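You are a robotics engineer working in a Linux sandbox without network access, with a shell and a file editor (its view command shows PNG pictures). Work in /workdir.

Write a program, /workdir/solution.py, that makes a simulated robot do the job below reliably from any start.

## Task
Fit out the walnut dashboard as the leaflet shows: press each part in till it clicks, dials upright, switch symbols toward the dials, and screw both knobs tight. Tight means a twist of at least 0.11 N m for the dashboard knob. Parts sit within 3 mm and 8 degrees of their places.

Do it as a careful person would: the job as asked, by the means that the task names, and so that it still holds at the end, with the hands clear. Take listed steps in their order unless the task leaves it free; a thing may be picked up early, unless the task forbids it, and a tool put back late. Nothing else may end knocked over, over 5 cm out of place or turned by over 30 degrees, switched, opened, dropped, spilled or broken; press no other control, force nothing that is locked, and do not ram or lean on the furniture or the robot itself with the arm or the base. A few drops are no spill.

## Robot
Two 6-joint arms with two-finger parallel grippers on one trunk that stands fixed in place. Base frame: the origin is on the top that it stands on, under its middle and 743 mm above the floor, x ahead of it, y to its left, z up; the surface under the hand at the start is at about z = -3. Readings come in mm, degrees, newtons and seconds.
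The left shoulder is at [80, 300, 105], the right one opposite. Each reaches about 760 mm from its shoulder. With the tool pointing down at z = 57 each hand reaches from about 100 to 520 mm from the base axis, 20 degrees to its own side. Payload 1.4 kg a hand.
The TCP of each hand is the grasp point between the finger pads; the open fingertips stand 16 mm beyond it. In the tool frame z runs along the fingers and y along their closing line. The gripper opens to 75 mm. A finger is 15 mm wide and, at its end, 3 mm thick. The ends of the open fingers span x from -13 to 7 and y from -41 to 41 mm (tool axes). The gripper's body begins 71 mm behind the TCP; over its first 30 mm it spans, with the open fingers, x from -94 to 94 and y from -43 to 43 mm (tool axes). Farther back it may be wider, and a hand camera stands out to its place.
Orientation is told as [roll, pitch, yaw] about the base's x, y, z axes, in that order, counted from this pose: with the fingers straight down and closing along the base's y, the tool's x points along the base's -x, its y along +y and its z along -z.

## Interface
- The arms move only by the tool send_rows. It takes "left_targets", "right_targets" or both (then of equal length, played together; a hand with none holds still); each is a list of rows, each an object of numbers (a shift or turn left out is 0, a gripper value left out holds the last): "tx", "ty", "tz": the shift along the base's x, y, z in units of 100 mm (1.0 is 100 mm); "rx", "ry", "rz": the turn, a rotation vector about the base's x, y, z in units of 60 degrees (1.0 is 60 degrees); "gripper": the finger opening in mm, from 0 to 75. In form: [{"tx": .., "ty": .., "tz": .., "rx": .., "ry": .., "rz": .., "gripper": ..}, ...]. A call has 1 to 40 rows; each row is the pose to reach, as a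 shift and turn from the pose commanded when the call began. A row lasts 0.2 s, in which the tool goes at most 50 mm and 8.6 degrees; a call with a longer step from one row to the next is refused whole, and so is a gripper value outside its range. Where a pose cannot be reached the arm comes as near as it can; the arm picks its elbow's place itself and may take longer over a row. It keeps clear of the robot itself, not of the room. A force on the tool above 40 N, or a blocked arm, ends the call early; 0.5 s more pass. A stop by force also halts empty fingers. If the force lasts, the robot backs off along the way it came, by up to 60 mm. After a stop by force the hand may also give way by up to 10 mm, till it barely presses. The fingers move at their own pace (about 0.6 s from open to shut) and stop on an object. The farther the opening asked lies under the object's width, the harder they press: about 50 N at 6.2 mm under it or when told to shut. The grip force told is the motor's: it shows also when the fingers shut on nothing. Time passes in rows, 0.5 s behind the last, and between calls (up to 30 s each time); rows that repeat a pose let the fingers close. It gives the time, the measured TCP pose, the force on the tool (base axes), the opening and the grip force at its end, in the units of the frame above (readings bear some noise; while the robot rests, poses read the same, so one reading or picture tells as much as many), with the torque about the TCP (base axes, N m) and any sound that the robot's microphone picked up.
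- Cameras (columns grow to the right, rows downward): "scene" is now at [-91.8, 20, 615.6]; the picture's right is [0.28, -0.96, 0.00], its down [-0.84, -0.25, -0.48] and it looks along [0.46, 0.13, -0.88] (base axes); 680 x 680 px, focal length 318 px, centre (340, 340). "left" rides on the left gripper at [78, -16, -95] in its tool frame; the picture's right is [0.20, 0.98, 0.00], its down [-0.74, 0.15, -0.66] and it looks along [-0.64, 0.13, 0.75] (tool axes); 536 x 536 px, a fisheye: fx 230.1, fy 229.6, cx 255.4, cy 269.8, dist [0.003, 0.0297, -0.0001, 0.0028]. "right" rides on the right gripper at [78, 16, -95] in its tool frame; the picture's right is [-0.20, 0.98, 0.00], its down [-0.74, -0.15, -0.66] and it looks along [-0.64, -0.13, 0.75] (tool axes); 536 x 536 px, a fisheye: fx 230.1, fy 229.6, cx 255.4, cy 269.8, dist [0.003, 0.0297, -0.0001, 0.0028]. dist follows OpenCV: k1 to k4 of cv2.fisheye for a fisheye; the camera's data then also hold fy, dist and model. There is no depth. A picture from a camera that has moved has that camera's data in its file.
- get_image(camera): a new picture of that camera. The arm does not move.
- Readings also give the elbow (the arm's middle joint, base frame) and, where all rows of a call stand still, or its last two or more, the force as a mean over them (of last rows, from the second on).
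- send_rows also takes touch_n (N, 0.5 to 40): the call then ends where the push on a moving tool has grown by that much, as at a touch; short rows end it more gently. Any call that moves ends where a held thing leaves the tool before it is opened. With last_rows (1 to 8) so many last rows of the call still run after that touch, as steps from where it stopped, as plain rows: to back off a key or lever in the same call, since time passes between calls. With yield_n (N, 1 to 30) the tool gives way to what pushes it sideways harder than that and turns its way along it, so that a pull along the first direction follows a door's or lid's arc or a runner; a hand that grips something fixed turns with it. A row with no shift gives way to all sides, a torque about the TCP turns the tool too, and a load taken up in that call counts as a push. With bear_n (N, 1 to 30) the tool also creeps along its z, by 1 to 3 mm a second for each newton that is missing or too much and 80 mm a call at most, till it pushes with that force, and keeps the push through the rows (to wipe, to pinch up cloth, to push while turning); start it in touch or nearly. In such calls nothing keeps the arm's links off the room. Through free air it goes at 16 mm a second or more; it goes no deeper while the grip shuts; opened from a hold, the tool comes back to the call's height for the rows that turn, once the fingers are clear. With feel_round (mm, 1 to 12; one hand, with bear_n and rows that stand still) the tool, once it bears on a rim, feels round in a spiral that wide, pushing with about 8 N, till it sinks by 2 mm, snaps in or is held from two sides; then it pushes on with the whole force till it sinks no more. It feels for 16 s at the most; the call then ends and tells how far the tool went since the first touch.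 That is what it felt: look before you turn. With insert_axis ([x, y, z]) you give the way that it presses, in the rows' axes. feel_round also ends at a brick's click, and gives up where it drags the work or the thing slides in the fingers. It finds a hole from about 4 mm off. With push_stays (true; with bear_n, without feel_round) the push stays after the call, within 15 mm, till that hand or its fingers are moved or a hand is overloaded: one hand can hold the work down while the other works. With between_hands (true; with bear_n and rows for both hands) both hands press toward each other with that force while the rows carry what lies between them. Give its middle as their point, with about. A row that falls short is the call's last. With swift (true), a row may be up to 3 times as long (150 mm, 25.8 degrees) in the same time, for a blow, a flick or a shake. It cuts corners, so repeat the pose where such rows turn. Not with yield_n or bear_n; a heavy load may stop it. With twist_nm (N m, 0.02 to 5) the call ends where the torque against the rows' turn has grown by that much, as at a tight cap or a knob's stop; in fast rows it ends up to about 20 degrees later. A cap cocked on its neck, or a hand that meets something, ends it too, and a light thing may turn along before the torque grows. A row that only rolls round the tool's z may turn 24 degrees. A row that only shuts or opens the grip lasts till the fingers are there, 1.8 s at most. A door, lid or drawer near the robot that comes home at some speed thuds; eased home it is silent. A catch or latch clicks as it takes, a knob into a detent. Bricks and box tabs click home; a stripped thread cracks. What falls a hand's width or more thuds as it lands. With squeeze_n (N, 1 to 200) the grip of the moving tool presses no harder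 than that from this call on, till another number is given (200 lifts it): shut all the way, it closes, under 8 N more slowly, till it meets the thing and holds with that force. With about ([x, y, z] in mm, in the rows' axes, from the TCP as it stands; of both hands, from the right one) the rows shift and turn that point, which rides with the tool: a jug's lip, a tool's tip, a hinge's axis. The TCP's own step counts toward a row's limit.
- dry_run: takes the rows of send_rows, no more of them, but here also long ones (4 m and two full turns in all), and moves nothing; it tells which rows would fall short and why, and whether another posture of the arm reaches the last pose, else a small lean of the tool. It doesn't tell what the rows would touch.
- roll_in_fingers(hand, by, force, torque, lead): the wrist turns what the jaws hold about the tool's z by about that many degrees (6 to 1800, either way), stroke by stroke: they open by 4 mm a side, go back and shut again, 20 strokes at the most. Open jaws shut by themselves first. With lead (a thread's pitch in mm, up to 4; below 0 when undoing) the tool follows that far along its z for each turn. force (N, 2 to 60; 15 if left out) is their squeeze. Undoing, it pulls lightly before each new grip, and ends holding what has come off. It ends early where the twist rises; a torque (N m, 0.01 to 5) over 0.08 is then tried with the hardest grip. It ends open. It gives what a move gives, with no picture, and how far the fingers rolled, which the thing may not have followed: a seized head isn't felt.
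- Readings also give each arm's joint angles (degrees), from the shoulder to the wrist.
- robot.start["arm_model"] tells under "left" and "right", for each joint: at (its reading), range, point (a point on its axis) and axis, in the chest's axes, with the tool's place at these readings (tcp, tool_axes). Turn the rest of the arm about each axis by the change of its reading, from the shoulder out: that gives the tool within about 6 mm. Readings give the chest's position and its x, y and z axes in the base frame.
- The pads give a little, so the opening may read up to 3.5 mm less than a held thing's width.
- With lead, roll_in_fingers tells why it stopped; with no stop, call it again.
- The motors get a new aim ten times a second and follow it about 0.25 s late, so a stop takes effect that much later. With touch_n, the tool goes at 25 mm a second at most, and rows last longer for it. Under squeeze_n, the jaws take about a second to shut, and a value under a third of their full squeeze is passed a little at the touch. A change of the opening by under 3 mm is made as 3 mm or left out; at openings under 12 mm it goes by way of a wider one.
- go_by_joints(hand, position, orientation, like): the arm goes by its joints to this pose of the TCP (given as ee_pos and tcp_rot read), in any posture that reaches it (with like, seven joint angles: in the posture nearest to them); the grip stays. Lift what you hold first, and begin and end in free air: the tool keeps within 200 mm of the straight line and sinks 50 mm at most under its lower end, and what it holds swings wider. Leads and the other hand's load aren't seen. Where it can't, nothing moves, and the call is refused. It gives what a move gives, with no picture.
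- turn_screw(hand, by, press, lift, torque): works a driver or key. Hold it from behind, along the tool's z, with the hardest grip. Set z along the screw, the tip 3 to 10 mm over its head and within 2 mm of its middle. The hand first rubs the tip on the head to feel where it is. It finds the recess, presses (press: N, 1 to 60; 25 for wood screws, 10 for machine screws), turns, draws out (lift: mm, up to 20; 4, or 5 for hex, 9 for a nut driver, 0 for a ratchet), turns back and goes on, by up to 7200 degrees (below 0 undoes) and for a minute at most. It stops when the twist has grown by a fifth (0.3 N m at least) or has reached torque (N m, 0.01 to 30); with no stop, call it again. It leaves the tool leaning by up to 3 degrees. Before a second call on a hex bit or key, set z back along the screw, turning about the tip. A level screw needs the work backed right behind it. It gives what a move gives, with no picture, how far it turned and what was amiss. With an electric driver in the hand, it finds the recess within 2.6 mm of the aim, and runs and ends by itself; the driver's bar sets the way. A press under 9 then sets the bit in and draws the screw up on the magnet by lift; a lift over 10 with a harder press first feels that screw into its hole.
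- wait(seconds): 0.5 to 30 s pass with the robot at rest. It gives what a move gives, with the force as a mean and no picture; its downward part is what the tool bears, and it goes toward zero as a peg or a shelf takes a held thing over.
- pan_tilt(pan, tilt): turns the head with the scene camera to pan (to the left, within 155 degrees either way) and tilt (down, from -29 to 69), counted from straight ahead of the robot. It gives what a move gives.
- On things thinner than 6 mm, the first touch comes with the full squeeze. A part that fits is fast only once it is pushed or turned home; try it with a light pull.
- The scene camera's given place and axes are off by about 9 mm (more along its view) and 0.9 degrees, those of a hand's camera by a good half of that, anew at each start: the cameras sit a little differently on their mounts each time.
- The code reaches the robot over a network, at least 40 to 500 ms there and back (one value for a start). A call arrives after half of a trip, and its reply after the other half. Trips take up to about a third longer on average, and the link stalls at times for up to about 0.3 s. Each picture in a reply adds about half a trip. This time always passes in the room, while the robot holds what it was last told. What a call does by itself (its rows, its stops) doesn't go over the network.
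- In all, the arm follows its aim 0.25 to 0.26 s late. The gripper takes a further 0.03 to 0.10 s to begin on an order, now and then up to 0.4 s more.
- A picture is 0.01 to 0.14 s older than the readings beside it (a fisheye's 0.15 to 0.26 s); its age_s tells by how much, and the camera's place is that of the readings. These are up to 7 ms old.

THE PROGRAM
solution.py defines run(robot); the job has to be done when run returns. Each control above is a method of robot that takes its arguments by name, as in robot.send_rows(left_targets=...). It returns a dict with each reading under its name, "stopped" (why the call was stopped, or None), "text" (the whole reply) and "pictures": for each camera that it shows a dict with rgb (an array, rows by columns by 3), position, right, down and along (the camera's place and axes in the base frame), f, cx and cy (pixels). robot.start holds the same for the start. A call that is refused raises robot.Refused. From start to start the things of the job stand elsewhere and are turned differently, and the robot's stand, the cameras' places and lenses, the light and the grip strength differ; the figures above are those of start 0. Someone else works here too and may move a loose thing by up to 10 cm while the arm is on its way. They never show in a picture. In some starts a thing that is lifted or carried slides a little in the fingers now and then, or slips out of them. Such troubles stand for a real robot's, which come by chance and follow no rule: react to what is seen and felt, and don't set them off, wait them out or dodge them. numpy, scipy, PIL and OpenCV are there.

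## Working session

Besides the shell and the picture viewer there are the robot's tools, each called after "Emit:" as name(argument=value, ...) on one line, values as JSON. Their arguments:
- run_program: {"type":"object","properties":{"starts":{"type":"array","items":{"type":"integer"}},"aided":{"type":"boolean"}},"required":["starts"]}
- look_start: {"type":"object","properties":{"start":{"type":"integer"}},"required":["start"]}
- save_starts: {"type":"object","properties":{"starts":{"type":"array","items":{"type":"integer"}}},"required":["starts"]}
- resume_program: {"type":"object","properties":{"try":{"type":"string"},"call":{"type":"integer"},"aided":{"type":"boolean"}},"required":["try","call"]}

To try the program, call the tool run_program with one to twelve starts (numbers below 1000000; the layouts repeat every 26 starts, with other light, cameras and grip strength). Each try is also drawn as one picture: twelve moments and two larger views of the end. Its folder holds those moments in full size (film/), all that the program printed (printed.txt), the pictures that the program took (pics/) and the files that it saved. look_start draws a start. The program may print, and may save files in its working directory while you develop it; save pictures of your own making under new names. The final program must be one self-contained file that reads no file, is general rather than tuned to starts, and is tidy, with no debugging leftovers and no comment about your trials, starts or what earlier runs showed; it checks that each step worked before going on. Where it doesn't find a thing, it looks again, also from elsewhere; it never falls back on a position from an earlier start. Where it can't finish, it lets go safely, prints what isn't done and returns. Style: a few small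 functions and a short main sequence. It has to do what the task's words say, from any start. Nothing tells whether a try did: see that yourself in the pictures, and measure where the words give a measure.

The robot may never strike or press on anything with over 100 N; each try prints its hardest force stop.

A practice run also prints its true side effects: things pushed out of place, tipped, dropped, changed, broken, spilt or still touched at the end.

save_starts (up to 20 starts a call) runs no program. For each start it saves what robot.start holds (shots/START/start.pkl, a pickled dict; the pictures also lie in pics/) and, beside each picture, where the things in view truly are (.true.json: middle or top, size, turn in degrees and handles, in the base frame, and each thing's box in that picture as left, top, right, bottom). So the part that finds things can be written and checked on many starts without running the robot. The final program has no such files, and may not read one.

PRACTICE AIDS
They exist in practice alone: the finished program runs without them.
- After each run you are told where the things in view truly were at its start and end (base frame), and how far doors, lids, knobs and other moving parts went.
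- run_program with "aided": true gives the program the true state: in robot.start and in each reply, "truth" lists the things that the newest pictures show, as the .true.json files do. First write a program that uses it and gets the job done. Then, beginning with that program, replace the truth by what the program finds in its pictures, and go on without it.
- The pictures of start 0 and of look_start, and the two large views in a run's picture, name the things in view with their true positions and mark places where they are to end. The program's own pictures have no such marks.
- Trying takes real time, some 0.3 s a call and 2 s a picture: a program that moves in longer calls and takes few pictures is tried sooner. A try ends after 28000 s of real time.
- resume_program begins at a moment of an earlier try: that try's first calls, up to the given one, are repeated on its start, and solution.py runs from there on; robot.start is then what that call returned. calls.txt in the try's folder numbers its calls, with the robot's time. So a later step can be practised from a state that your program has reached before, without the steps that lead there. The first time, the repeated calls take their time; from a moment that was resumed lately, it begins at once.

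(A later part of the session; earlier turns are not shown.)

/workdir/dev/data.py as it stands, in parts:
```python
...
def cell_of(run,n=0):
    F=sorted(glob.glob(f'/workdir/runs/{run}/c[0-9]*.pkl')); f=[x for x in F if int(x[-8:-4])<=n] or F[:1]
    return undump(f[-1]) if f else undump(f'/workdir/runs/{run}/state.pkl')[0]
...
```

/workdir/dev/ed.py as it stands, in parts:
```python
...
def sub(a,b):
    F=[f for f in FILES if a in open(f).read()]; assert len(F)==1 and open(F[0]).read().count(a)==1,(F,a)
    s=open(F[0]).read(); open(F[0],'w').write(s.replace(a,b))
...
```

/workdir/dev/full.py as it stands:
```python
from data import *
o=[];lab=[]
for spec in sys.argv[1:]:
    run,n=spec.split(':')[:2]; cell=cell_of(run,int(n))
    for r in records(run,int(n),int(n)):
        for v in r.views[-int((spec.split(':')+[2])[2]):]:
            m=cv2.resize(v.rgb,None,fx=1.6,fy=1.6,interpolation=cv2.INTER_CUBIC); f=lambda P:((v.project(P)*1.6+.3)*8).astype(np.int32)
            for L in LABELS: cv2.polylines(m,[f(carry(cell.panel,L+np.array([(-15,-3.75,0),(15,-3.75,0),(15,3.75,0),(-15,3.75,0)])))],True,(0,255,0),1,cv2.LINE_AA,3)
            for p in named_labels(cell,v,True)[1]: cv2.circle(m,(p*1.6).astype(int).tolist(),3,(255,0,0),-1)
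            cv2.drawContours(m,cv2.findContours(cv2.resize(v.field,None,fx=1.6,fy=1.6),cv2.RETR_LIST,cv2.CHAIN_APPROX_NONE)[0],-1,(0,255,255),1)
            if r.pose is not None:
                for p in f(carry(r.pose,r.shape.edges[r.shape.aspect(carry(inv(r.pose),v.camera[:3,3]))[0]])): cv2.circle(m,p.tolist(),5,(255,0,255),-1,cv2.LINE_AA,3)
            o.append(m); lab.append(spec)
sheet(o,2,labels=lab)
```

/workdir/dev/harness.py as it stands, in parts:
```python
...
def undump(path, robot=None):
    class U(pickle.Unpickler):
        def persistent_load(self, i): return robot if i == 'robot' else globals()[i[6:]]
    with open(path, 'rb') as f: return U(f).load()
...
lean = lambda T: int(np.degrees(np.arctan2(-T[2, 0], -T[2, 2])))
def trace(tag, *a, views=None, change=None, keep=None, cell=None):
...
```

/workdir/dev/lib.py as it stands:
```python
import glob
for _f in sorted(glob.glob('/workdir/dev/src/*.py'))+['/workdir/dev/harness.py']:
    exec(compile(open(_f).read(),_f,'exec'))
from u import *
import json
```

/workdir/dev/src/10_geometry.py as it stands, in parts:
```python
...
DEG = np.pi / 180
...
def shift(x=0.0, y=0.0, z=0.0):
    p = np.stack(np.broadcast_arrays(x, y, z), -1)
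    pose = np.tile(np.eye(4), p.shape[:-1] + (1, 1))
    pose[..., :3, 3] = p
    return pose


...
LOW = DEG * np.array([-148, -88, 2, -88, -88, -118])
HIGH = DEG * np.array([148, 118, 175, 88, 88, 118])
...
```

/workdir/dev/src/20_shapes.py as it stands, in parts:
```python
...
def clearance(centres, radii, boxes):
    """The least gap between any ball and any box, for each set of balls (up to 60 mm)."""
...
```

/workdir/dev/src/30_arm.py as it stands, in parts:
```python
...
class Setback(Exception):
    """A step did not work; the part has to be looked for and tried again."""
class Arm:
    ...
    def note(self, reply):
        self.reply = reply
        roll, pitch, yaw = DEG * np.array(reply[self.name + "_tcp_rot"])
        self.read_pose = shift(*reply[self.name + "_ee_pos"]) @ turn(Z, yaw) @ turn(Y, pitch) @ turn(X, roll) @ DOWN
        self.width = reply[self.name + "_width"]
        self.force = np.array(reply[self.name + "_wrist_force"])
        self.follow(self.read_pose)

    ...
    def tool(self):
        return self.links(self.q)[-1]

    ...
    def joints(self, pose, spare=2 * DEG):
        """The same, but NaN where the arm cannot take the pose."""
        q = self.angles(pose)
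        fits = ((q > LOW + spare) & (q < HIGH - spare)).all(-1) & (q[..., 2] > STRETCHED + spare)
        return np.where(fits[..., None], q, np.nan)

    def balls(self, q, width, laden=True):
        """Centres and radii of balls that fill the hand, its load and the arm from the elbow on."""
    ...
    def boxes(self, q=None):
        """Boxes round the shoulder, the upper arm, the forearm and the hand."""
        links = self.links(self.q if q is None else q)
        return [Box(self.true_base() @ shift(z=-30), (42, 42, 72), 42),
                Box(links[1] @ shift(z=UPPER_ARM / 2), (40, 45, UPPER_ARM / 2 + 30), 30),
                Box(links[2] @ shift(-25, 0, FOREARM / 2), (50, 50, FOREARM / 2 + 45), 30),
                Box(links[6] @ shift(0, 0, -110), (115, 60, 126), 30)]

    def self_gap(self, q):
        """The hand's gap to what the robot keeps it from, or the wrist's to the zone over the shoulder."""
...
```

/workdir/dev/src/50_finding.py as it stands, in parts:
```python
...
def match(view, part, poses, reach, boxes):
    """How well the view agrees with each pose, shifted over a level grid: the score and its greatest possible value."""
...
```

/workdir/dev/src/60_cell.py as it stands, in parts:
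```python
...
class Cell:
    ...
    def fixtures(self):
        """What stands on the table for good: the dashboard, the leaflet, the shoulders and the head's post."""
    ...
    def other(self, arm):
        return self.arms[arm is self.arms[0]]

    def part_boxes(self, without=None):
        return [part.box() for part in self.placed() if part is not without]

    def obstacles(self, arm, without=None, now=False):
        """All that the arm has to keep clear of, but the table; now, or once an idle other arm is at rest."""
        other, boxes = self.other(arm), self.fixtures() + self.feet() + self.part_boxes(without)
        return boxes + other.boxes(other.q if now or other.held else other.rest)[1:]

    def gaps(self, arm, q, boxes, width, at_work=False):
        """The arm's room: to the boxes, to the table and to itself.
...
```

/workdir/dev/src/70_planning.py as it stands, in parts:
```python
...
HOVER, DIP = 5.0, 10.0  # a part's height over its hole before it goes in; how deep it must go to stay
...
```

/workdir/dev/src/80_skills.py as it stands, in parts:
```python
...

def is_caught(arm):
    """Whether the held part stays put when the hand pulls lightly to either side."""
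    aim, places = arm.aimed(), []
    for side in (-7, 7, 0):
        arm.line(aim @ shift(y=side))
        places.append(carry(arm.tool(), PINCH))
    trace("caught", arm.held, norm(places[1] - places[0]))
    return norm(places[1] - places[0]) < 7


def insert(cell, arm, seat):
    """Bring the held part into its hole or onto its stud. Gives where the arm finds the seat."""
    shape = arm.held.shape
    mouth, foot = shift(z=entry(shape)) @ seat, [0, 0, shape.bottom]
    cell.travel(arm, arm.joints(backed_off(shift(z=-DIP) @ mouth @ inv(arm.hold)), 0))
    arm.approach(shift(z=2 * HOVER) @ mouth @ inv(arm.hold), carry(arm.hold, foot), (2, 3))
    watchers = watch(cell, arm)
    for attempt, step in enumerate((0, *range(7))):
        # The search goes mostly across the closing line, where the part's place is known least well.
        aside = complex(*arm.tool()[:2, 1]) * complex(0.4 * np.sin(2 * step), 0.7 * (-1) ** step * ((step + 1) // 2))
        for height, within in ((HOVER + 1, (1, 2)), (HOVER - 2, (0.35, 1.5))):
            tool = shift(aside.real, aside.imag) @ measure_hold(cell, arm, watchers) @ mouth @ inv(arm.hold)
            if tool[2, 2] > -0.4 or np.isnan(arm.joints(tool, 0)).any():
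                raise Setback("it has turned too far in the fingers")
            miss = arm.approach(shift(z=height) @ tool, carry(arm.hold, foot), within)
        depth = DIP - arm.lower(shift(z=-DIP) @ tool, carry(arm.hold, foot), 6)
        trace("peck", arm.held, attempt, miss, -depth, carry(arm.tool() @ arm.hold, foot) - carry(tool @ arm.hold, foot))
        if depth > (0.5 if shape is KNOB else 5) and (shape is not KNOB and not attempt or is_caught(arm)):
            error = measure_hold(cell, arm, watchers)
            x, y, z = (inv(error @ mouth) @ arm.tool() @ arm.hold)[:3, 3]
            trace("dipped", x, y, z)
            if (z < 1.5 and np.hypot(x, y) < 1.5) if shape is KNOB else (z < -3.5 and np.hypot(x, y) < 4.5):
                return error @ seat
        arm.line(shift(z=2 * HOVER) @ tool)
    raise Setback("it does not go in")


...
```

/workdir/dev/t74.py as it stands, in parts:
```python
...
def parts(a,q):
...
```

```bash
cd /workdir/dev; cat data.py | head -60; cat path.py; awk '$1>=630 && $1<=745' ../runs/025_start66/trace.txt | cut -c1-220 | head -70; ls ../runs/025_start66/*.pkl
```

```text
from lib import *
def load(name,robot=None):
    cell,V,log,start=undump(f'/workdir/runs/{name}/state.pkl',robot)
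    for a in cell.arms: a.held=None
    if name.startswith('007'):
        adjust(cell)
        for a in cell.arms:
            cell.sightings[a]=[]
            for v in V[a.name]: v.place(); sight_labels(cell,v,True)
        adjust(cell); cell.leaflet = cell.panel @ shift(0, 203, -PANEL_HEIGHT)
        for v in V['survey']: v.screens=v.screens[:-3]+cell.screens()
    for k in V:
        for v in V[k]: v.place()
    spots=cell.bench(30).reshape(-1,3)
    for arm in cell.arms: arm.grey=np.median(np.vstack([sample(v.rgb,v.project(spots[v.shows(spots)])) for v in V['survey'] if v.arm is arm]),0).astype(np.float32)
    T={}
    for l in log:
        for t in l[3].get('truth') or []: T[(t['name'],*t['centre'])]=t
    return cell,V,list(T.values())
NAMES={'oil':(DIAL,'yellow'),'water':(DIAL,'blue'),'fuel':(DIAL,'green'),'amps':(DIAL,'red'),'air':(VENT,'black'),'lights':(SWITCH,'white'),'wipers':(SWITCH,'blue'),'hazard':(SWITCH,'red'),'fan':(SWITCH,'green'),'fog':(SWITCH,'yellow'),'green':(LAMP,'green'),'red':(LAMP,'red'),'blue':(LAMP,'blue'),'cigar':(LIGHTER,'chrome'),'drilled':(BLOCK,'wooden')}
def kind(t): return (KNOB,'black') if 'knob' in t['name'] else NAMES.get(t['name'].split()[0])
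def draw(v,shape,pose,size=240,h=None,g=.75):
    c=v.project(carry(pose,shape.middle)); h=h or int(1.25*norm(shape.half)*235/norm(v.camera[:3,3]-carry(pose,shape.middle)))+4
    m=cv2.resize(cv2.getRectSubPix(v.rgb,(2*h,2*h),tuple(map(float,c))),(size,size),interpolation=cv2.INTER_CUBIC); m=(255*(m/255)**g).astype(np.uint8)
    e=shape.aspect(carry(inv(pose),v.camera[:3,3]))[0]; P=carry(pose,shape.edges[e])
    for p,ok in zip(v.project(P),v.shows(P)): cv2.circle(m,(((p-c)*size/2/h+size/2-.5)*8).astype(int).tolist(),7,(255,0,255) if ok else (0,255,255),-1,cv2.LINE_AA,3)
    return m
def cell_of(run,n=0):
    F=sorted(glob.glob(f'/workdir/runs/{run}/c[0-9]*.pkl')); f=[x for x in F if int(x[-8:-4])<=n] or F[:1]
    return undump(f[-1]) if f else undump(f'/workdir/runs/{run}/state.pkl')[0]
def records(run,lo=0,hi=1e9,tags=None):
    cell=cell_of(run,9999); A={a.name:a for a in cell.arms}
    for f in sorted(glob.glob(f'/workdir/runs/{run}/tr/*.pkl')):
        n,tag=os.path.basename(f)[:-4].split('_')
        if not lo<=int(n)<=hi or (tags and tag not in tags): continue
        n,tag,shape,colour,pose,VV,keep,truth=undump(f); V=[]
        for d in VV: v=View.__new__(View); v.__dict__.update(d); v.arm=A[d['arm']]; V.append(v)
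        yield types.SimpleNamespace(run=run,n=n,tag=tag,shape=shape,colour=colour,pose=pose,views=V,keep=keep,truth=truth)
def surveyed(n):
    """a fresh cell with the surveyed state of an old run"""
    from fake import Fake
    old,V=undump(glob.glob(f'/workdir/dev/S_0*_start{n}.pkl')[0])
    cell=Cell(Spy(Fake(n))); cell.panel,cell.leaflet=old.panel,old.leaflet
    for a,b in zip(cell.arms,old.arms): a.errors=b.errors; a.grey=b.grey
    cell.parts=[Part(*j) for j in JOBS]+[Part(BLOCK,'wooden')]
    for p,o in zip(cell.parts,old.parts): p.pose=o.pose
    return cell,V
def boxes_on(v,boxes,c,h,size):
    px=v.project(c); m=cv2.resize(cv2.getRectSubPix(v.rgb,(2*h,2*h),tuple(map(float,px))),(size,size),interpolation=cv2.INTER_CUBIC); m=(255*(m/255)**.7).astype(np.uint8)
    for b in boxes:
        C=grid(*[(-1,1)]*3)
        for i,j in itertools.combinations(range(8),2):
            if abs(C[i]-C[j]).sum()==2: cv2.polylines(m,[(((v.project(carry(b.pose,np.linspace(C[i],C[j],30)*b.half))-px)*size/2/h+size/2)*8).astype(np.int32)],False,(255,0,255),1,cv2.LINE_AA,3)
    return m
# path.py run arm lo hi : true pinch path
from data import *
cell,log=undump(f'/workdir/runs/{sys.argv[1]}/state.pkl'); a=[x for x in cell.arms if x.name==sys.argv[2]][0]; lo,hi=map(int,sys.argv[3:5]); P0=None; off=np.array([0,0,float(sys.argv[5]) if len(sys.argv)>5 else 0])
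for n,name,k,r in log[lo-8:hi]:
    if name!='get_image': a.note(r)
    if n<lo: continue
    if name!='send_rows' or a.name+'_targets' not in k: print(n,name); continue
    T=a.tool(); P0=T if P0 is None else P0; row=k[a.name+'_targets'][-1]
    print(n,len(k[a.name+'_targets']),'cmd',(100*np.array([row[x] for x in('tx','ty','tz')])).round(1),(60*np.array([row[x] for x in('rx','ry','rz')])).round(1),'at',(carry(T,PINCH+off)-carry(P0,PINCH+off)).round(1),(rotvec(T,P0)/DEG).round(1),'F',a.force,r[a.name+'_wrist_torque'][2],a.width)
print(P0[:3].round(2).tolist())
630 before blue lamp 0.74 [156.4 -78. 4.1] tilt 79 moved [-0.7 -1.2 -0.1] [-0. 0. -0.2]
633 before blue lamp 0.71 [156.3 -77.9 4.1] tilt 79 moved [-0.9 -1.1 -0.1] [-0. 0. -0.2]
636 grip blue lamp [-0.3 0.4 0.4] 17.50 18.00
640 watch 46 1.12
643 register right 8 [0.5 -0.2 -0.4 0.3 -0.1 -0. ]
644 register left 6 [-0. -0. -0.2 -0.1 -0.1 -0. ]
644 hold blue lamp 0.80 [311.8 97.6 89. ] tilt 12 moved [-1.7 0.2 2.9] [-0. -11.6 -0. ]
648 register right 8 [-0.2 0.1 -0.6 0.4 -0.1 0.1]
649 register left 6 [-0.1 -0. -0.2 -0.1 -0.1 0.1]
649 hold blue lamp 0.86 [307.6 99.6 92.4] tilt 1 moved [1.4 -0.8 -0.5] [-0. 0.9 -0. ]
660 peck blue lamp 0 [-0.9 0. 1.4] -0.28 [-0.4 0.6 -0.1]
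662 register right 8 [0. 0.2 -0.5 0.3 -0.1 0.1]
663 register left 6 [-0.1 0. -0.2 -0.1 -0.1 0. ]
663 hold blue lamp 0.89 [308.8 99.2 93.8] tilt 2 moved [0.2 -0. 0.4] [-0. -2. -0.]
665 register right 8 [-0.5 0.1 -0.4 0.4 -0. 0.3]
666 register left 6 [-0.1 -0. -0.2 -0.1 -0.1 -0. ]
666 hold blue lamp 0.75 [310.1 99.5 90.4] tilt 0 moved [-0.3 0.1 0.2] [-0. 0.2 -0. ]
676 peck blue lamp 1 [-0.2 -0.1 -1. ] 1.37 [0.1 0.2 1.9]
678 register right 7 [-0.1 -0.1 -0.6 0.2 -0. 0.2]
679 register left 6 [-0. 0. -0.3 -0. -0.1 -0. ]
679 hold blue lamp 0.76 [309.1 98. 89.9] tilt 1 moved [0. -0.1 0.1] [-0. -0.3 -0. ]
682 register right 8 [-0. -0.1 -0.5 0.4 -0.1 0. ]
683 register left 6 [-0.2 -0. -0.1 -0.1 -0.1 -0.1]
683 hold blue lamp 0.81 [310.9 98.8 92.6] tilt 1 moved [-0.1 0.1 0.1] [-0. -0.3 -0. ]
691 peck blue lamp 2 [0.2 -0. -0.1] 1.92 [0.3 0.7 2.3]
693 register right 8 [-0.1 0.1 -0.8 0.4 -0.2 0.2]
694 register left 6 [-0. 0. -0.3 -0.1 -0.1 -0.1]
694 hold blue lamp 0.81 [308.6 97.8 90.7] tilt 1 moved [0.3 -0.1 -0. ] [-0. -0.4 -0. ]
698 register right 8 [-0.1 -0. -0.6 0.2 0. 0. ]
699 register left 6 [-0.1 -0. -0.2 -0.1 -0.2 0. ]
699 hold blue lamp 0.81 [309.5 99.2 93.2] tilt 1 moved [-0.2 -0.1 -0.2] [-0. 0.7 -0. ]
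709 peck blue lamp 3 [0.3 -0.2 0.6] 1.21 [-0.8 -0.3 1.7]
711 register right 9 [-0.5 0.1 -0.6 0.3 -0. 0.2]
712 register left 6 [-0. -0. -0.3 -0.1 -0.1 -0.1]
712 hold blue lamp 0.90 [308.2 98.4 92.5] tilt 1 moved [0.4 0. -0.4] [-0. -0.7 -0. ]
715 register right 8 [-0. 0.1 -0.4 0.3 -0.1 0. ]
716 register left 6 [-0. -0. -0.3 -0.1 -0.1 -0. ]
716 hold blue lamp 0.86 [310.7 98.2 92.3] tilt 0 moved [-0. -0.1 0.3] [-0. 0.2 -0. ]
727 peck blue lamp 4 [-0.5 -0.8 -0.3] 3.02 [-1.6 -1.2 3.3]
729 register right 8 [0.2 -0.1 -0.3 0.2 -0. -0.1]
730 register left 6 [-0.1 -0. -0.2 -0.1 -0.1 -0.1]
730 hold blue lamp 0.85 [310. 97.3 93.7] tilt 0 moved [-0.1 0.2 0.2] [-0. 0.1 -0. ]
734 register right 9 [0.1 -0.5 -0.6 0.3 -0.1 -0.1]
735 register left 6 [-0.1 -0. -0.2 -0.1 -0.1 -0. ]
735 hold blue lamp 0.76 [310.4 99.7 89.4] tilt 1 moved [-0.3 0.1 -0.3] [-0. 0.9 -0. ]
../runs/025_start66/c0064.pkl
../runs/025_start66/c0143.pkl
../runs/025_start66/c0198.pkl
../runs/025_start66/c0253.pkl
../runs/025_start66/c0316.pkl
../runs/025_start66/c0379.pkl
../runs/025_start66/c0437.pkl
../runs/025_start66/c0522.pkl
../runs/025_start66/c0622.pkl
../runs/025_start66/c0844.pkl
../runs/025_start66/c0916.pkl
../runs/025_start66/c1032.pkl
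../runs/025_start66/c1134.pkl
../runs/025_start66/c1232.pkl
../runs/025_start66/c1480.pkl
../runs/025_start66/c1556.pkl
../runs/025_start66/c1744.pkl
../runs/025_start66/state.pkl
```

```bash
cd /workdir/dev; cat > t80.py <<'E'
from data import *
run='025_start66'
cell=cell_of(run,630)
_,log=undump(f'/workdir/runs/{run}/state.pkl')
part=cell.parts[8]
last={}
for n,name,k,r in log[600:760]:
    if name!='get_image':
        for a in cell.arms: a.note(r)
    if n in (644,649,660,676,691,709,727):
        arm=cell.arms[1]; other=cell.arms[0]
        c,rad=arm.balls(arm.q,arm.width,False)
        names=['panel','foot','sheet','p1','p2','p3']
        print(n,'q',(arm.q/DEG).round(0),'lean',lean(arm.tool()),'self',arm.self_gap(arm.q[None]).round(1),'helper',clearance(c[None],rad,other.boxes()).round(1),'fixt',clearance(c[None],rad,cell.fixtures()).round(1),'parts',clearance(c[None],rad,cell.part_boxes(part)).round(1),'table',(c[:,2]-rad).min()-cell.table, 'other q',(other.q/DEG).round(1), other.force)
        print('   limits',((arm.q-LOW)/DEG).round(1),((HIGH-arm.q)/DEG).round(1), r['right_joint angles'])
E
python t80.py 2>&1 | tail -20; python path.py 025_start66 right 645 730 2>&1 | tail -90
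```

```text
644 q [ 43.  31.  79.  58. -32. 104.] lean -31 self [57.] helper [54.7] fixt [28.4] parts [27.1] table 99.90462743084042 other q [-87.3  11.5  98.   76.6 -50.  -13.2] [-0.2  0.4  0.5]
Traceback (most recent call last):
  File "/workdir/dev/t80.py", line 15, in <module>
    print('   limits',((arm.q-LOW)/DEG).round(1),((HIGH-arm.q)/DEG).round(1), r['right_joint angles'])
                                                                              ~^^^^^^^^^^^^^^^^^^^^^^
KeyError: 'right_joint angles'
645 5 cmd [-0.3 -3.   0.8] [10.2  5.   0.7] at [0. 0. 0.] [0. 0. 0.] F [ 1.4  1.7 -0.2] 0.03 17.5
646 3 cmd [ 2.3 -2.3  1.1] [ 0.5 -0.   0. ] at [ 1.8 -2.3  2. ] [0.9 0.2 0.2] F [ 0.6  0.2 -0.2] -0.01 17.5
647 3 cmd [ 0.8 -0.3  0.2] [-0.1 -0.1 -0.2] at [ 2.3 -2.7  2.1] [0.9 0.2 0.2] F [-0.4  0.2  0.7] -0.03 17.5
648 get_image
649 get_image
650 3 cmd [ 2.4  0.  -4.1] [-0.9 -0.7 -0.3] at [ 4.1 -3.5 -0.5] [ 0.2 -0.4 -0. ] F [-0.9 -0.4 -0.3] 0.01 17.5
651 3 cmd [ 0.4  0.3 -0.7] [-0.2  0.   0. ] at [ 4.1 -3.5 -0.5] [ 0.2 -0.4 -0. ] F [-1.2  0.1 -0.7] 0.03 17.5
652 3 cmd [ 0.4  0.3 -0.7] [-0.2  0.   0. ] at [ 5.2 -2.7  0.3] [ 0.3 -0.6 -0. ] F [-1.5  0.  -0.1] 0.02 17.5
653 3 cmd [-0.5 -0.4 -1.2] [-0.2  0.1 -0. ] at [ 4.8 -3.6  0.2] [-0.1 -0.4  0. ] F [-1.4 -0.5 -0.1] -0.02 17.5
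654 3 cmd [-0.2  0.3 -1.1] [ 0.1  0.  -0. ] at [ 5.2 -3.3 -2.6] [-0.2 -0.3  0. ] F [-0.2 -0.3 -0.1] 0.0 17.5
655 3 cmd [-0.5  0.1  0.4] [ 0.2 -0.1 -0. ] at [ 5.2 -3.3 -2.6] [-0.2 -0.3 -0. ] F [0.6 0.  0.4] -0.01 17.5
656 3 cmd [-0.5  0.1  0.4] [ 0.2 -0.1 -0. ] at [ 5.5 -3.2 -3.2] [-0.1 -0.4 -0. ] F [1.1 0.3 0.9] -0.03 17.5
657 3 cmd [-0.5  0.1 -3. ] [-0.  0. -0.] at [ 6.1 -2.8 -4. ] [-0.  -0.6 -0.1] F [-0.6 -0.2  0.2] 0.0 17.5
658 3 cmd [-0.8 -0.1 -3. ] [-0.  0. -0.] at [ 6.2 -2.5 -5.1] [ 0.3 -0.9  0. ] F [ 1.2 -0.2  2. ] 0.03 17.5
659 3 cmd [-0.9 -0.3 -3. ] [-0.  0. -0.] at [ 6.1 -1.3 -5.1] [ 1.1 -0.9  0.1] F [0.7 0.5 2.6] 0.01 17.5
660 3 cmd [ 0.  -0.2  7.2] [-0.  0.  0.] at [ 4.2 -2.9 -4.9] [ 0.5 -0.3  0.1] F [ 0.5  0.7 -0.3] 0.0 17.5
661 3 cmd [0.3 0.3 9.8] [-0.2  0.3  0.1] at [ 3.5 -3.1  3.9] [0.1 0.3 0.2] F [-1.5 -0.2 -1.8] -0.02 17.5
662 get_image
663 get_image
664 3 cmd [ 1.3 -0.6 -3.1] [ 1.7  0.2 -0.1] at [ 5.2 -3.   0.9] [1.3 0.  0.1] F [ 0.4  0.8 -0.6] -0.02 17.5
665 get_image
666 get_image
667 3 cmd [ 0.1 -0.4 -2.4] [ 0.2  0.3 -0.1] at [ 4.9 -3.2 -3.2] [ 1.5  0.  -0.2] F [1.7 0.2 0.5] -0.01 17.5
668 3 cmd [ 0.1 -0.3  0.9] [-0.   0.3  0.1] at [ 3.9 -4.  -2.5] [ 1.4  0.4 -0.2] F [ 0.  -0.4 -0.3] -0.01 17.5
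669 3 cmd [0.9 0.3 0.5] [0.1 0.  0.1] at [ 4.3 -3.7 -1.5] [ 1.4  0.3 -0.1] F [-1.1 -0.5 -0.1] -0.01 17.5
670 3 cmd [ 0.6  0.1 -0. ] [0.  0.1 0. ] at [ 5.3 -3.5  1.3] [1.7 0.4 0.2] F [-1.6 -0.5  0.1] -0.02 17.5
671 3 cmd [-0.2 -0.  -1.5] [-0.1  0.  -0.2] at [ 5.4 -3.2  0.3] [1.9 0.4 0. ] F [0.2 0.8 0.5] 0.02 17.5
672 3 cmd [-0.3 -0.3 -0.9] [-0.2 -0.  -0.1] at [ 5.2 -3.6 -0.5] [1.8 0.4 0.1] F [0.  0.8 0.2] 0.02 17.5
673 3 cmd [-0.1  0.  -3. ] [-0.  0. -0.] at [ 5.3 -3.6 -2. ] [1.8 0.3 0.1] F [ 1.7 -0.4  0.4] 0.02 17.5
674 3 cmd [-0.2 -0.  -3. ] [-0.  0. -0.] at [ 5.3 -3.6 -2.9] [1.8 0.3 0.1] F [-0.3 -0.5  2.7] -0.23 17.5
675 3 cmd [-0.2  0.  -3. ] [-0.  0. -0.] at [ 5.2 -3.5 -3.1] [1.9 0.4 0.1] F [-0.3 -1.   6.5] -0.28 17.5
676 3 cmd [ 0.  -0.1  6.4] [-0.  0.  0.] at [ 5.1 -3.6 -2.6] [1.9 0.4 0. ] F [0.5 0.1 1.5] -0.02 17.5
677 3 cmd [-1.6  0.6  9.1] [-0.1 -0.1  0.2] at [ 3.9 -4.4  0.5] [ 1.5  0.9 -0. ] F [ 0.5 -0.8 -0.1] 0.04 17.5
678 get_image
679 get_image
680 3 cmd [1.5 0.5 1.2] [ 0.3 -0.5  0. ] at [ 6.6 -2.9  4.4] [ 1.7  0.2 -0.1] F [0.2 0.8 0.3] 0.0 17.5
681 3 cmd [-0.9 -0.8 -1.5] [0.1 0.3 0. ] at [ 5.7 -3.7  3.2] [ 1.6  0.3 -0. ] F [0.3 1.3 0.2] -0.01 17.5
682 get_image
683 get_image
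684 3 cmd [-0.1 -0.2 -4.7] [0.4 0.3 0.1] at [ 4.4 -4.3 -1.1] [1.8 0.5 0. ] F [-0.2  0.7  0.1] -0.01 17.5
685 3 cmd [ 0.7  0.2 -0.1] [0.1 0.2 0. ] at [ 4.  -4.3 -0.5] [1.8 0.7 0.1] F [-1.4 -0.1  0.5] 0.04 17.5
686 3 cmd [ 1.   0.2 -0.4] [ 0.1  0.  -0.1] at [ 4.8 -4.   0.3] [2.1 0.6 0. ] F [-0.5 -0.6 -0.2] -0.01 17.5
687 3 cmd [ 0.3 -0.  -0.8] [-0.1  0.1 -0. ] at [ 5.  -4.1 -1. ] [ 2.1  0.7 -0. ] F [-1.   0.5  0.5] -0.02 17.5
688 3 cmd [ 0.1  0.  -3. ] [-0.  0.  0.] at [ 5.5 -3.7 -2.2] [ 2.1  0.7 -0. ] F [-1.3 -0.4  1.7] -0.09 17.5
689 3 cmd [-0.2 -0.1 -3. ] [-0.  0. -0.] at [ 5.6 -3.6 -2.2] [ 2.1  0.7 -0.1] F [ 0.2 -2.2  3.9] -0.21 17.5
690 3 cmd [-0.3 -0.2 -3. ] [-0.  0. -0.] at [ 5.5 -3.5 -2.2] [2.4 0.4 0. ] F [-0.1  0.4  3. ] -0.09 17.5
691 3 cmd [ 0.  -0.2  7.8] [-0.  0.  0.] at [ 5.4 -3.6 -1.8] [2.4 0.4 0. ] F [0.2 0.7 0.8] 0.0 17.5
692 3 cmd [-2.  -0.1  7.6] [-0.5 -0.1  0. ] at [ 3.8 -4.9  1.3] [ 1.7  1.2 -0. ] F [ 0.2 -1.1 -0.3] 0.03 17.5
693 get_image
694 get_image
695 3 cmd [0.8 1.6 0.4] [ 0.7 -0.3  0. ] at [ 6.  -2.8  4.2] [ 2.4  0.5 -0. ] F [1.4 1.4 0.8] 0.06 17.5
696 3 cmd [-1.4 -0.5 -1.3] [-0.1  0.3  0. ] at [ 5.  -3.1  4.6] [ 2.6  0.7 -0.1] F [-0.2  0.1 -1. ] -0.01 17.5
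697 3 cmd [-0.6 -0.2 -1.5] [-0.1  0.2  0. ] at [ 4.5 -3.6  3.3] [ 2.5  0.8 -0. ] F [ 1.4  0.9 -0.1] 0.0 17.5
698 get_image
699 get_image
700 3 cmd [ 0.   0.9 -5. ] [-0.7 -0.2 -0. ] at [ 4.6 -3.5  1.5] [2.  0.8 0. ] F [-1.2  0.1 -0.1] 0.02 17.5
701 3 cmd [-0.3  0.4 -1.5] [-0.2 -0.1 -0. ] at [ 4.7 -3.4  1.1] [2.  0.8 0. ] F [ 0.4 -1.5  0. ] 0.02 17.5
702 3 cmd [-0.4  0.3 -1.3] [-0.2 -0.1 -0. ] at [ 4.9 -3.3 -0.7] [1.8 0.4 0. ] F [0.2 0.7 1.3] 0.0 17.5
703 3 cmd [-0.6  0.2 -0.3] [-0.   0.2 -0. ] at [ 4.3 -3.6 -2.4] [ 1.7  0.4 -0. ] F [0.  0.2 0.2] 0.0 17.5
704 3 cmd [-0.1  0.4  0.6] [0.  0.1 0. ] at [ 3.3 -3.3 -2.7] [1.7 0.7 0.1] F [-1.1 -0.3 -0.1] 0.01 17.5
705 3 cmd [0.7 0.2 0.7] [ 0.  -0.  -0.1] at [ 4.  -2.8 -1.9] [1.7 0.6 0. ] F [-0.5 -1.  -0.1] 0.02 17.5
706 3 cmd [ 0.1 -0.  -3. ] [-0.  0.  0.] at [ 4.  -2.8 -2.8] [1.7 0.7 0.1] F [-1.4  0.1  2.3] -0.07 17.5
707 3 cmd [ 0.1 -0.1 -3. ] [-0.  0.  0.] at [ 4.  -2.8 -2.9] [1.7 0.7 0.1] F [-0.3 -0.6  2.4] -0.09 17.5
708 3 cmd [ 0.1 -0.1 -3. ] [-0.  0.  0.] at [ 4.  -2.8 -3.1] [1.7 0.7 0. ] F [-0.5 -1.7  4.5] -0.29 17.5
709 3 cmd [ 0.  -0.2  7.8] [-0.  0.  0.] at [ 3.5 -3.2 -2.6] [1.5 0.8 0.2] F [-1.  -1.1 -1.2] -0.02 17.5
710 3 cmd [ 0.4 -1.8 10.3] [ 0.3 -0.2  0.1] at [ 3.2 -4.2  2.5] [1.3 1.1 0.1] F [ 0.5  1.4 -0.4] 0.01 17.5
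711 get_image
712 get_image
713 3 cmd [ 2.4 -1.  -1.6] [ 1.  -0.1 -0.1] at [ 6.6 -4.   2.9] [2.3 0.5 0. ] F [ 0.6 -0.3 -1.2] 0.02 17.5
714 3 cmd [-0.7 -0.7 -1.1] [ 0.   0.3 -0. ] at [ 5.7 -4.5  2.2] [2.3 0.7 0. ] F [ 0.2  0.9 -0.5] 0.0 17.5
715 get_image
716 get_image
717 3 cmd [ 0.  -0.2 -4.3] [-0.1  0.2 -0.1] at [ 5.5 -4.8 -1.1] [ 2.4  0.6 -0. ] F [0.4 1.  0.4] -0.02 17.5
718 3 cmd [-0.1 -0.2 -0.5] [-0.1  0.2  0. ] at [ 4.6 -5.2 -1. ] [2.3 0.9 0.1] F [-0.2 -1.3 -0.3] -0.03 17.5
719 3 cmd [ 0.7  0.2 -0.5] [-0.1  0.  -0.1] at [ 4.9 -5.  -1.4] [2.3 0.9 0. ] F [-1.3  0.  -0.8] 0.0 17.5
720 3 cmd [ 0.4  0.  -0.3] [-0.1  0.  -0. ] at [ 4.9 -5.  -1.4] [2.3 0.9 0. ] F [-1.4 -0.3  0. ] 0.01 17.5
721 3 cmd [ 0.4  0.  -0.3] [-0.1  0.  -0. ] at [ 5.  -4.9 -1.5] [ 2.3  0.9 -0. ] F [-0.8 -0.4 -0.1] 0.01 17.5
722 3 cmd [ 0.3 -0.  -0.2] [-0.1  0.  -0. ] at [ 5.8 -4.3 -1.7] [2.2 1.  0.1] F [-1.7 -1.2  0. ] -0.02 17.5
723 3 cmd [-0.3 -0.6 -0.1] [-0.1 -0.  -0.1] at [ 6.1 -4.2 -1.6] [ 2.1  1.1 -0.1] F [0.5 0.8 1.7] 0.01 17.5
724 3 cmd [-0.3 -0.4 -3. ] [-0.  0.  0.] at [ 6.1 -4.2 -1.7] [ 2.2  1.1 -0.2] F [ 0.9 -1.   4.8] -0.24 17.5
725 3 cmd [-0.3 -0.4 -3. ] [-0.  0.  0.] at [ 6.4 -4.1 -1.9] [ 2.3  0.8 -0.3] F [ 1.2 -0.1  4.2] -0.11 17.5
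726 3 cmd [-0.5 -0.4 -3. ] [-0.  0. -0.] at [ 6.  -4.3 -1.9] [ 2.8  0.3 -0.3] F [0.1 0.  2.7] -0.03 17.5
727 3 cmd [ 0.1 -0.2  8.8] [-0.  0.  0.] at [ 3.9 -6.3 -1.6] [ 2.2  0.9 -0.2] F [-1.4 -0.6  0. ] 0.02 17.5
728 3 cmd [-1.   1.7  8.5] [ 0.1 -0.4  0.4] at [ 4.7 -5.5  3.7] [ 2.1  1.1 -0.3] F [-1.4 -0.1 -0.2] 0.01 17.5
729 get_image
730 get_image
[[-0.33, 0.89, -0.32, 310.32], [0.65, 0.46, 0.6, 94.89], [0.68, -0.01, -0.73, 109.03]]
```

```bash
cd /workdir/dev; sed -i "s/, r\['right_joint angles'\]/, r.get('right_joint angles'), r.get('right_wrist_torque'), r.get('left_wrist_torque'), r.get('right_elbow')/" t80.py; sed -i 's/(644,649,660,676,691,709,727)/(650,659,675,689,708,724,725,726)/' t80.py; python t80.py 2>&1 | tail -20; python full.py 025_start66:730 2>&1 | tail -3
```

```text
650 q [ 40.  30.  87.  49. -42. 103.] lean -42 self [57.] helper [60.] fixt [19.1] parts [8.9] table 90.5561240850035 other q [-87.3  11.5  98.1  76.5 -50.1 -13.2] [-0.3  0.   0.3]
   limits [187.8 118.3  84.9 136.8  45.6 220.9] [108.2  87.7  88.1  39.2 130.4  15.1] [39.7, 30.3, 0.0, 86.8, 48.9, 47.6, 102.9] [0.04, 0.01, 0.01] [0.0, 0.02, 0.0] [178.0, -202.0, 333.1]
659 q [ 40.  31.  88.  47. -43. 103.] lean -43 self [57.] helper [60.] fixt [13.] parts [3.5] table 84.54417587478879 other q [-87.3  11.5  98.1  76.5 -50.1 -13.2] [ 0.5  0.4 -0.3]
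   limits [187.8 118.8  85.6 134.8  45.2 220.8] [108.2  87.2  87.4  41.2 130.8  15.2] [39.9, 30.7, 0.0, 87.7, 46.7, 47.2, 102.9] [-0.08, -0.02, 0.01] [0.02, 0.02, 0.02] [179.0, -201.0, 331.9]
675 q [ 39.  31.  88.  47. -44. 103.] lean -44 self [57.] helper [60.] fixt [12.9] parts [2.7] table 84.3630525744033 other q [-87.3  11.5  98.1  76.5 -50.1 -13.2] [ 0.6  0.2 -0.6]
   limits [187.3 118.8  86.  135.1  43.7 220.6] [108.7  87.2  87.   40.9 132.3  15.4] [39.2, 30.7, 0.0, 88.0, 47.0, 45.7, 102.6] [-0.71, -0.4, -0.28] [0.03, 0.01, -0.01] [180.1, -201.9, 332.2]
689 q [ 39.  31.  88.  47. -45. 103.] lean -45 self [57.] helper [60.] fixt [13.2] parts [3.] table 84.71327174033992 other q [-87.3  11.5  98.1  76.5 -50.1 -13.2] [-0.6 -0.5  0.7]
   limits [187.2 118.8  86.  135.1  43.4 220.7] [108.8  87.2  87.   40.9 132.6  15.3] [39.1, 30.8, 0.0, 87.9, 47.1, 45.4, 102.7] [-0.4, -0.24, -0.21] [-0.01, 0.03, -0.01] [180.0, -202.0, 331.9]
708 q [ 39.  31.  88.  47. -44. 103.] lean -44 self [57.] helper [60.] fixt [12.9] parts [2.7] table 84.35470636685739 other q [-87.3  11.5  98.1  76.5 -50.1 -13.2] [0.  0.5 0.8]
   limits [187.5 118.8  85.9 135.3  43.7 220.9] [108.5  87.2  87.1  40.7 132.3  15.1] [39.6, 30.8, 0.0, 87.9, 47.3, 45.8, 102.9] [-0.44, -0.3, -0.29] [-0.03, 0.04, -0.03] [180.1, -201.0, 332.0]
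724 q [ 39.  31.  88.  47. -45. 103.] lean -45 self [57.] helper [60.] fixt [13.1] parts [2.9] table 84.557695478582 other q [-87.3  11.5  98.1  76.5 -50.1 -13.2] [-0.3 -0.5  0.5]
   limits [187.  118.9  85.9 135.3  43.1 220.8] [109.   87.1  87.1  40.7 132.9  15.2] [39.0, 30.9, 0.0, 87.8, 47.4, 45.1, 102.8] [-0.46, -0.35, -0.24] [0.02, 0.01, -0.01] [181.1, -202.0, 332.0]
725 q [ 39.  31.  88.  47. -45. 103.] lean -45 self [57.] helper [60.] fixt [13.] parts [2.8] table 84.49260389514086 other q [-87.3  11.5  98.1  76.5 -50.1 -13.2] [-0.2 -0.3  0.4]
   limits [187.  118.6  86.3 134.7  43.1 221. ] [109.   87.4  86.7  41.3 132.9  15. ] [39.0, 30.6, 0.0, 88.2, 46.7, 45.1, 102.9] [-0.45, -0.24, -0.11] [-0.01, 0.04, 0.0] [180.0, -202.8, 331.9]
726 q [ 39.  30.  89.  45. -45. 103.] lean -45 self [57.] helper [60.] fixt [12.3] parts [2.6] table 83.83345697076139 other q [-87.3  11.5  98.1  76.5 -50.1 -13.2] [ 0.1 -0.5  0.1]
   limits [187.  118.1  87.3 133.4  43.1 221. ] [109.   87.9  85.7  42.6 132.9  15. ] [39.0, 30.2, 0.0, 89.2, 45.6, 45.1, 102.9] [-0.42, -0.25, -0.03] [-0.02, 0.0, 0.03] [179.1, -204.0, 333.0]
```

View /workdir/v/a.png

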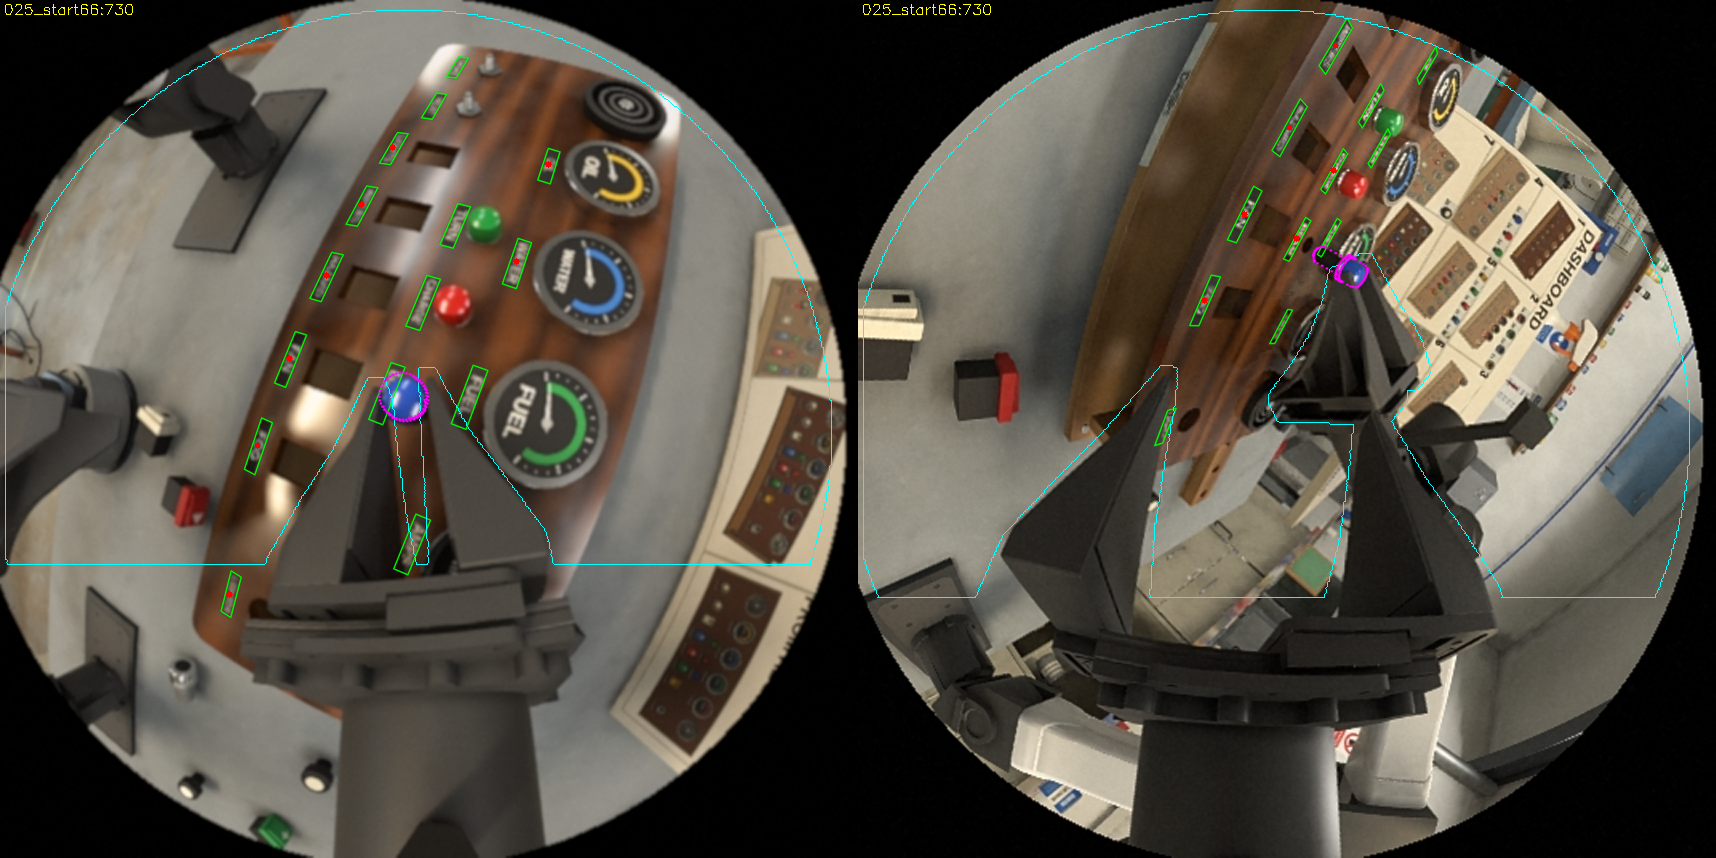

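```bash
cd /workdir/dev; cat ed.py; cp -r src src_old5; python - <<'E'
from ed import *
sub('''            if tool[2, 2] > -0.4 or np.isnan(arm.joints(tool, 0)).any():
                raise Setback("it has turned too far in the fingers")
''','''            if not has_room(cell, arm, shift(z=-DIP / 2) @ tool):
                raise Setback("it has turned too far in the fingers")
''')
sub('''def is_caught(arm):''','''def has_room(cell, arm, tool):
    """Whether the laden hand can take a pose without meeting the panel or what is fitted in it."""
    q = arm.joints(tool[None], 0)
    if tool[2, 2] > -0.4 or np.isnan(q).any():
        return False
    return cell.gaps(arm, q, cell.obstacles(arm), arm.width, at_work=True)[0, 0] > -1.5


def is_caught(arm):''')
E
cat > t81.py <<'E'
# how would has_room have judged the holds of earlier runs?
from data import *
import re
for run in sorted(os.path.basename(p) for p in glob.glob('/workdir/runs/025_*')):
    try: _,log=undump(f'/workdir/runs/{run}/state.pkl')
    except Exception: continue
    out=[]
    for l in open(f'/workdir/runs/{run}/trace.txt'):
        m=re.match(r'(\d+) peck (\w+ \w+) (\d) \[.*?\] (\S+)',l)
        if not m: continue
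        n=int(m[1]); cell=cell_of(run,n); k=log[n-1][2]; arm=cell.arms['right_targets' in k]
        arm.note(log[n-1][3]); part=[p for p in cell.parts if p.name==m[2] and not p.done][0]; arm.held=part
        tool=shift(z=-float(m[4])-5)@arm.tool(); q=arm.joints(tool[None],0)
        g=cell.gaps(arm,q,cell.obstacles(arm),arm.width,True)[0,0]
        if g<3 or np.isnan(q).any(): out.append((n,m[2],m[3],m[4],round(g,1)))
    print(run,out)
E
python t81.py 2>&1 | tail -20
```

```text
import glob,re
FILES=sorted(glob.glob('/workdir/dev/src/*.py'))
def sub(a,b):
    F=[f for f in FILES if a in open(f).read()]; assert len(F)==1 and open(F[0]).read().count(a)==1,(F,a)
    s=open(F[0]).read(); open(F[0],'w').write(s.replace(a,b))
def redef(name,new,indent=''):
    """replace a whole def"""
    hits=[(f,m) for f in FILES for m in [re.search(rf'^{indent}def {name}\(.*?(?=\n+(?:{indent}|)[^\s]|\n*\Z)',open(f).read(),re.S|re.M)] if m]; assert len(hits)==1,(name,hits)
    f,m=hits[0]; s=open(f).read(); open(f,'w').write(s[:m.start()]+new.strip('\n')+s[m.end():])
025_start55 []
025_start56 [(570, 'red lamp', '1', '1.26', np.float64(2.0))]
025_start60 []
025_start66 [(660, 'blue lamp', '0', '-0.28', np.float64(-4.2)), (676, 'blue lamp', '1', '1.37', np.float64(-6.5)), (691, 'blue lamp', '2', '1.92', np.float64(-7.0)), (709, 'blue lamp', '3', '1.21', np.float64(-6.2)), (727, 'blue lamp', '4', '3.02', np.float64(-8.3)), (746, 'blue lamp', '5', '0.86', np.float64(-5.9)), (761, 'blue lamp', '6', '1.96', np.float64(-7.5)), (778, 'blue lamp', '7', '1.34', np.float64(-6.4))]
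025_start67 []
Traceback (most recent call last):
  File "/workdir/dev/t81.py", line 8, in <module>
    for l in open(f'/workdir/runs/{run}/trace.txt'):
             ~~~~^^^^^^^^^^^^^^^^^^^^^^^^^^^^^^^^^^
FileNotFoundError: [Errno 2] No such file or directory: '/workdir/runs/025_start69/trace.txt'
```

```bash
cd /workdir/dev; sed -i "s#glob.glob('/workdir/runs/025_\*')#glob.glob('/workdir/runs/025_*') if os.path.exists(p+'/trace.txt')#" t81.py; python t81.py 2>&1 | tail -20; python -m pyflakes --version; python -m pycodestyle --version; awk 'length>120' src/*.py | grep -v 'trace(' | wc -l; cat t10.py
```

```text
025_start55 []
025_start56 [(570, 'red lamp', '1', '1.26', np.float64(2.0))]
025_start60 []
025_start66 [(660, 'blue lamp', '0', '-0.28', np.float64(-4.2)), (676, 'blue lamp', '1', '1.37', np.float64(-6.5)), (691, 'blue lamp', '2', '1.92', np.float64(-7.0)), (709, 'blue lamp', '3', '1.21', np.float64(-6.2)), (727, 'blue lamp', '4', '3.02', np.float64(-8.3)), (746, 'blue lamp', '5', '0.86', np.float64(-5.9)), (761, 'blue lamp', '6', '1.96', np.float64(-7.5)), (778, 'blue lamp', '7', '1.34', np.float64(-6.4))]
025_start67 []
025_start70 []
025_start71 []
025_start73 [(513, 'green lamp', '0', '-9.53', np.float64(1.8))]
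025_start74 [(571, 'red lamp', '0', '-9.04', np.float64(2.5))]
025_start75 []
025_start86 []
23
# offline smoke test of the skills with vision stubbed
from data import *
from fake import Fake
import lib
n=int(sys.argv[1]); cell,V=surveyed(n); robot=cell.robot
lib.locate=lambda views,part,*a,**k:(1,part.pose); lib.facing=lambda v,p,pose:(pose,1)
g0=Arm.grip; W=[0]
def grip(s,o,**k): g0(s,o or W[0],**k)
Arm.grip=grip; p0=lib.pick
def pick(cell,part,m): W[0]=min(m.widths[1]-3,m.opening-6); p0(cell,part,m)
lib.pick=pick
d0=lib.put_down
def pd(cell,arm,goal): p=arm.held; d0(cell,arm,goal); p.pose=goal
lib.put_down=pd
t0=lib.twist; TW=[0]
lib.is_caught=lambda a:True
def tw(a,d,*x,**k): t0(a,d); TW[0]+=d; return .5*(TW[0]>400)
lib.twist=tw
R0=Cell.route; RT=[]
def rt(s,arm,goal,w):
    t=time.time(); r=R0(s,arm,goal,w); RT.append((time.time()-t,len(r or [])))
    if not r: print('NOROUTE',arm.name,arm.q/DEG,goal/DEG,s.gaps(arm,np.array([arm.q,goal]),s.obstacles(arm,now=True),w).ravel())
    return r
Cell.route=rt; lib.register=lambda c,v:v; lib.refine=lambda views,shape,pose,*a,**k:(pose,1); lib.dump=lambda *a:0
lib.agreement=lambda v,p,poses,*a:np.zeros(len(poses))
if n==8: cell.parts[8].pose=shift(163,-310,cell.table)@turn(Z,.78)@LAMP.rests[0]
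pr0=lib.press
def pr(cell,p):
    try: pr0(cell,p)
    except Setback as e:
        if 'click' not in str(e): raise
    p.done=True
lib.press=pr
os.makedirs(f'/tmp/f{n}',exist_ok=True); os.chdir(f'/tmp/f{n}') or ('/tmp'); open('trace.txt','w')
for a in cell.arms: a.line(shift(z=135 - a.tool()[2, 3]) @ a.tool())
t=time.time()
for i in list(map(int,sys.argv[2:])) or range(17):
    p=cell.parts[i]; TW[0]=0
    if p.pose is None: continue
    fit(cell,p)
    for a in cell.arms: a.held=None
    p.pose=cell.panel@shift(*p.place)
T=open('trace.txt').read()
RT=np.array(RT); print(n,'calls',robot.n,robot.pics,robot._r.rows,int(time.time()-t),RT.max(0),np.bincount(RT[:,1].astype(int)),'plans',T.count(' plan '),'pinches',[l for l in T.splitlines() if ' pinch ' in l])
python3.13: No module named pyflakes
python3.13: No module named pycodestyle
```

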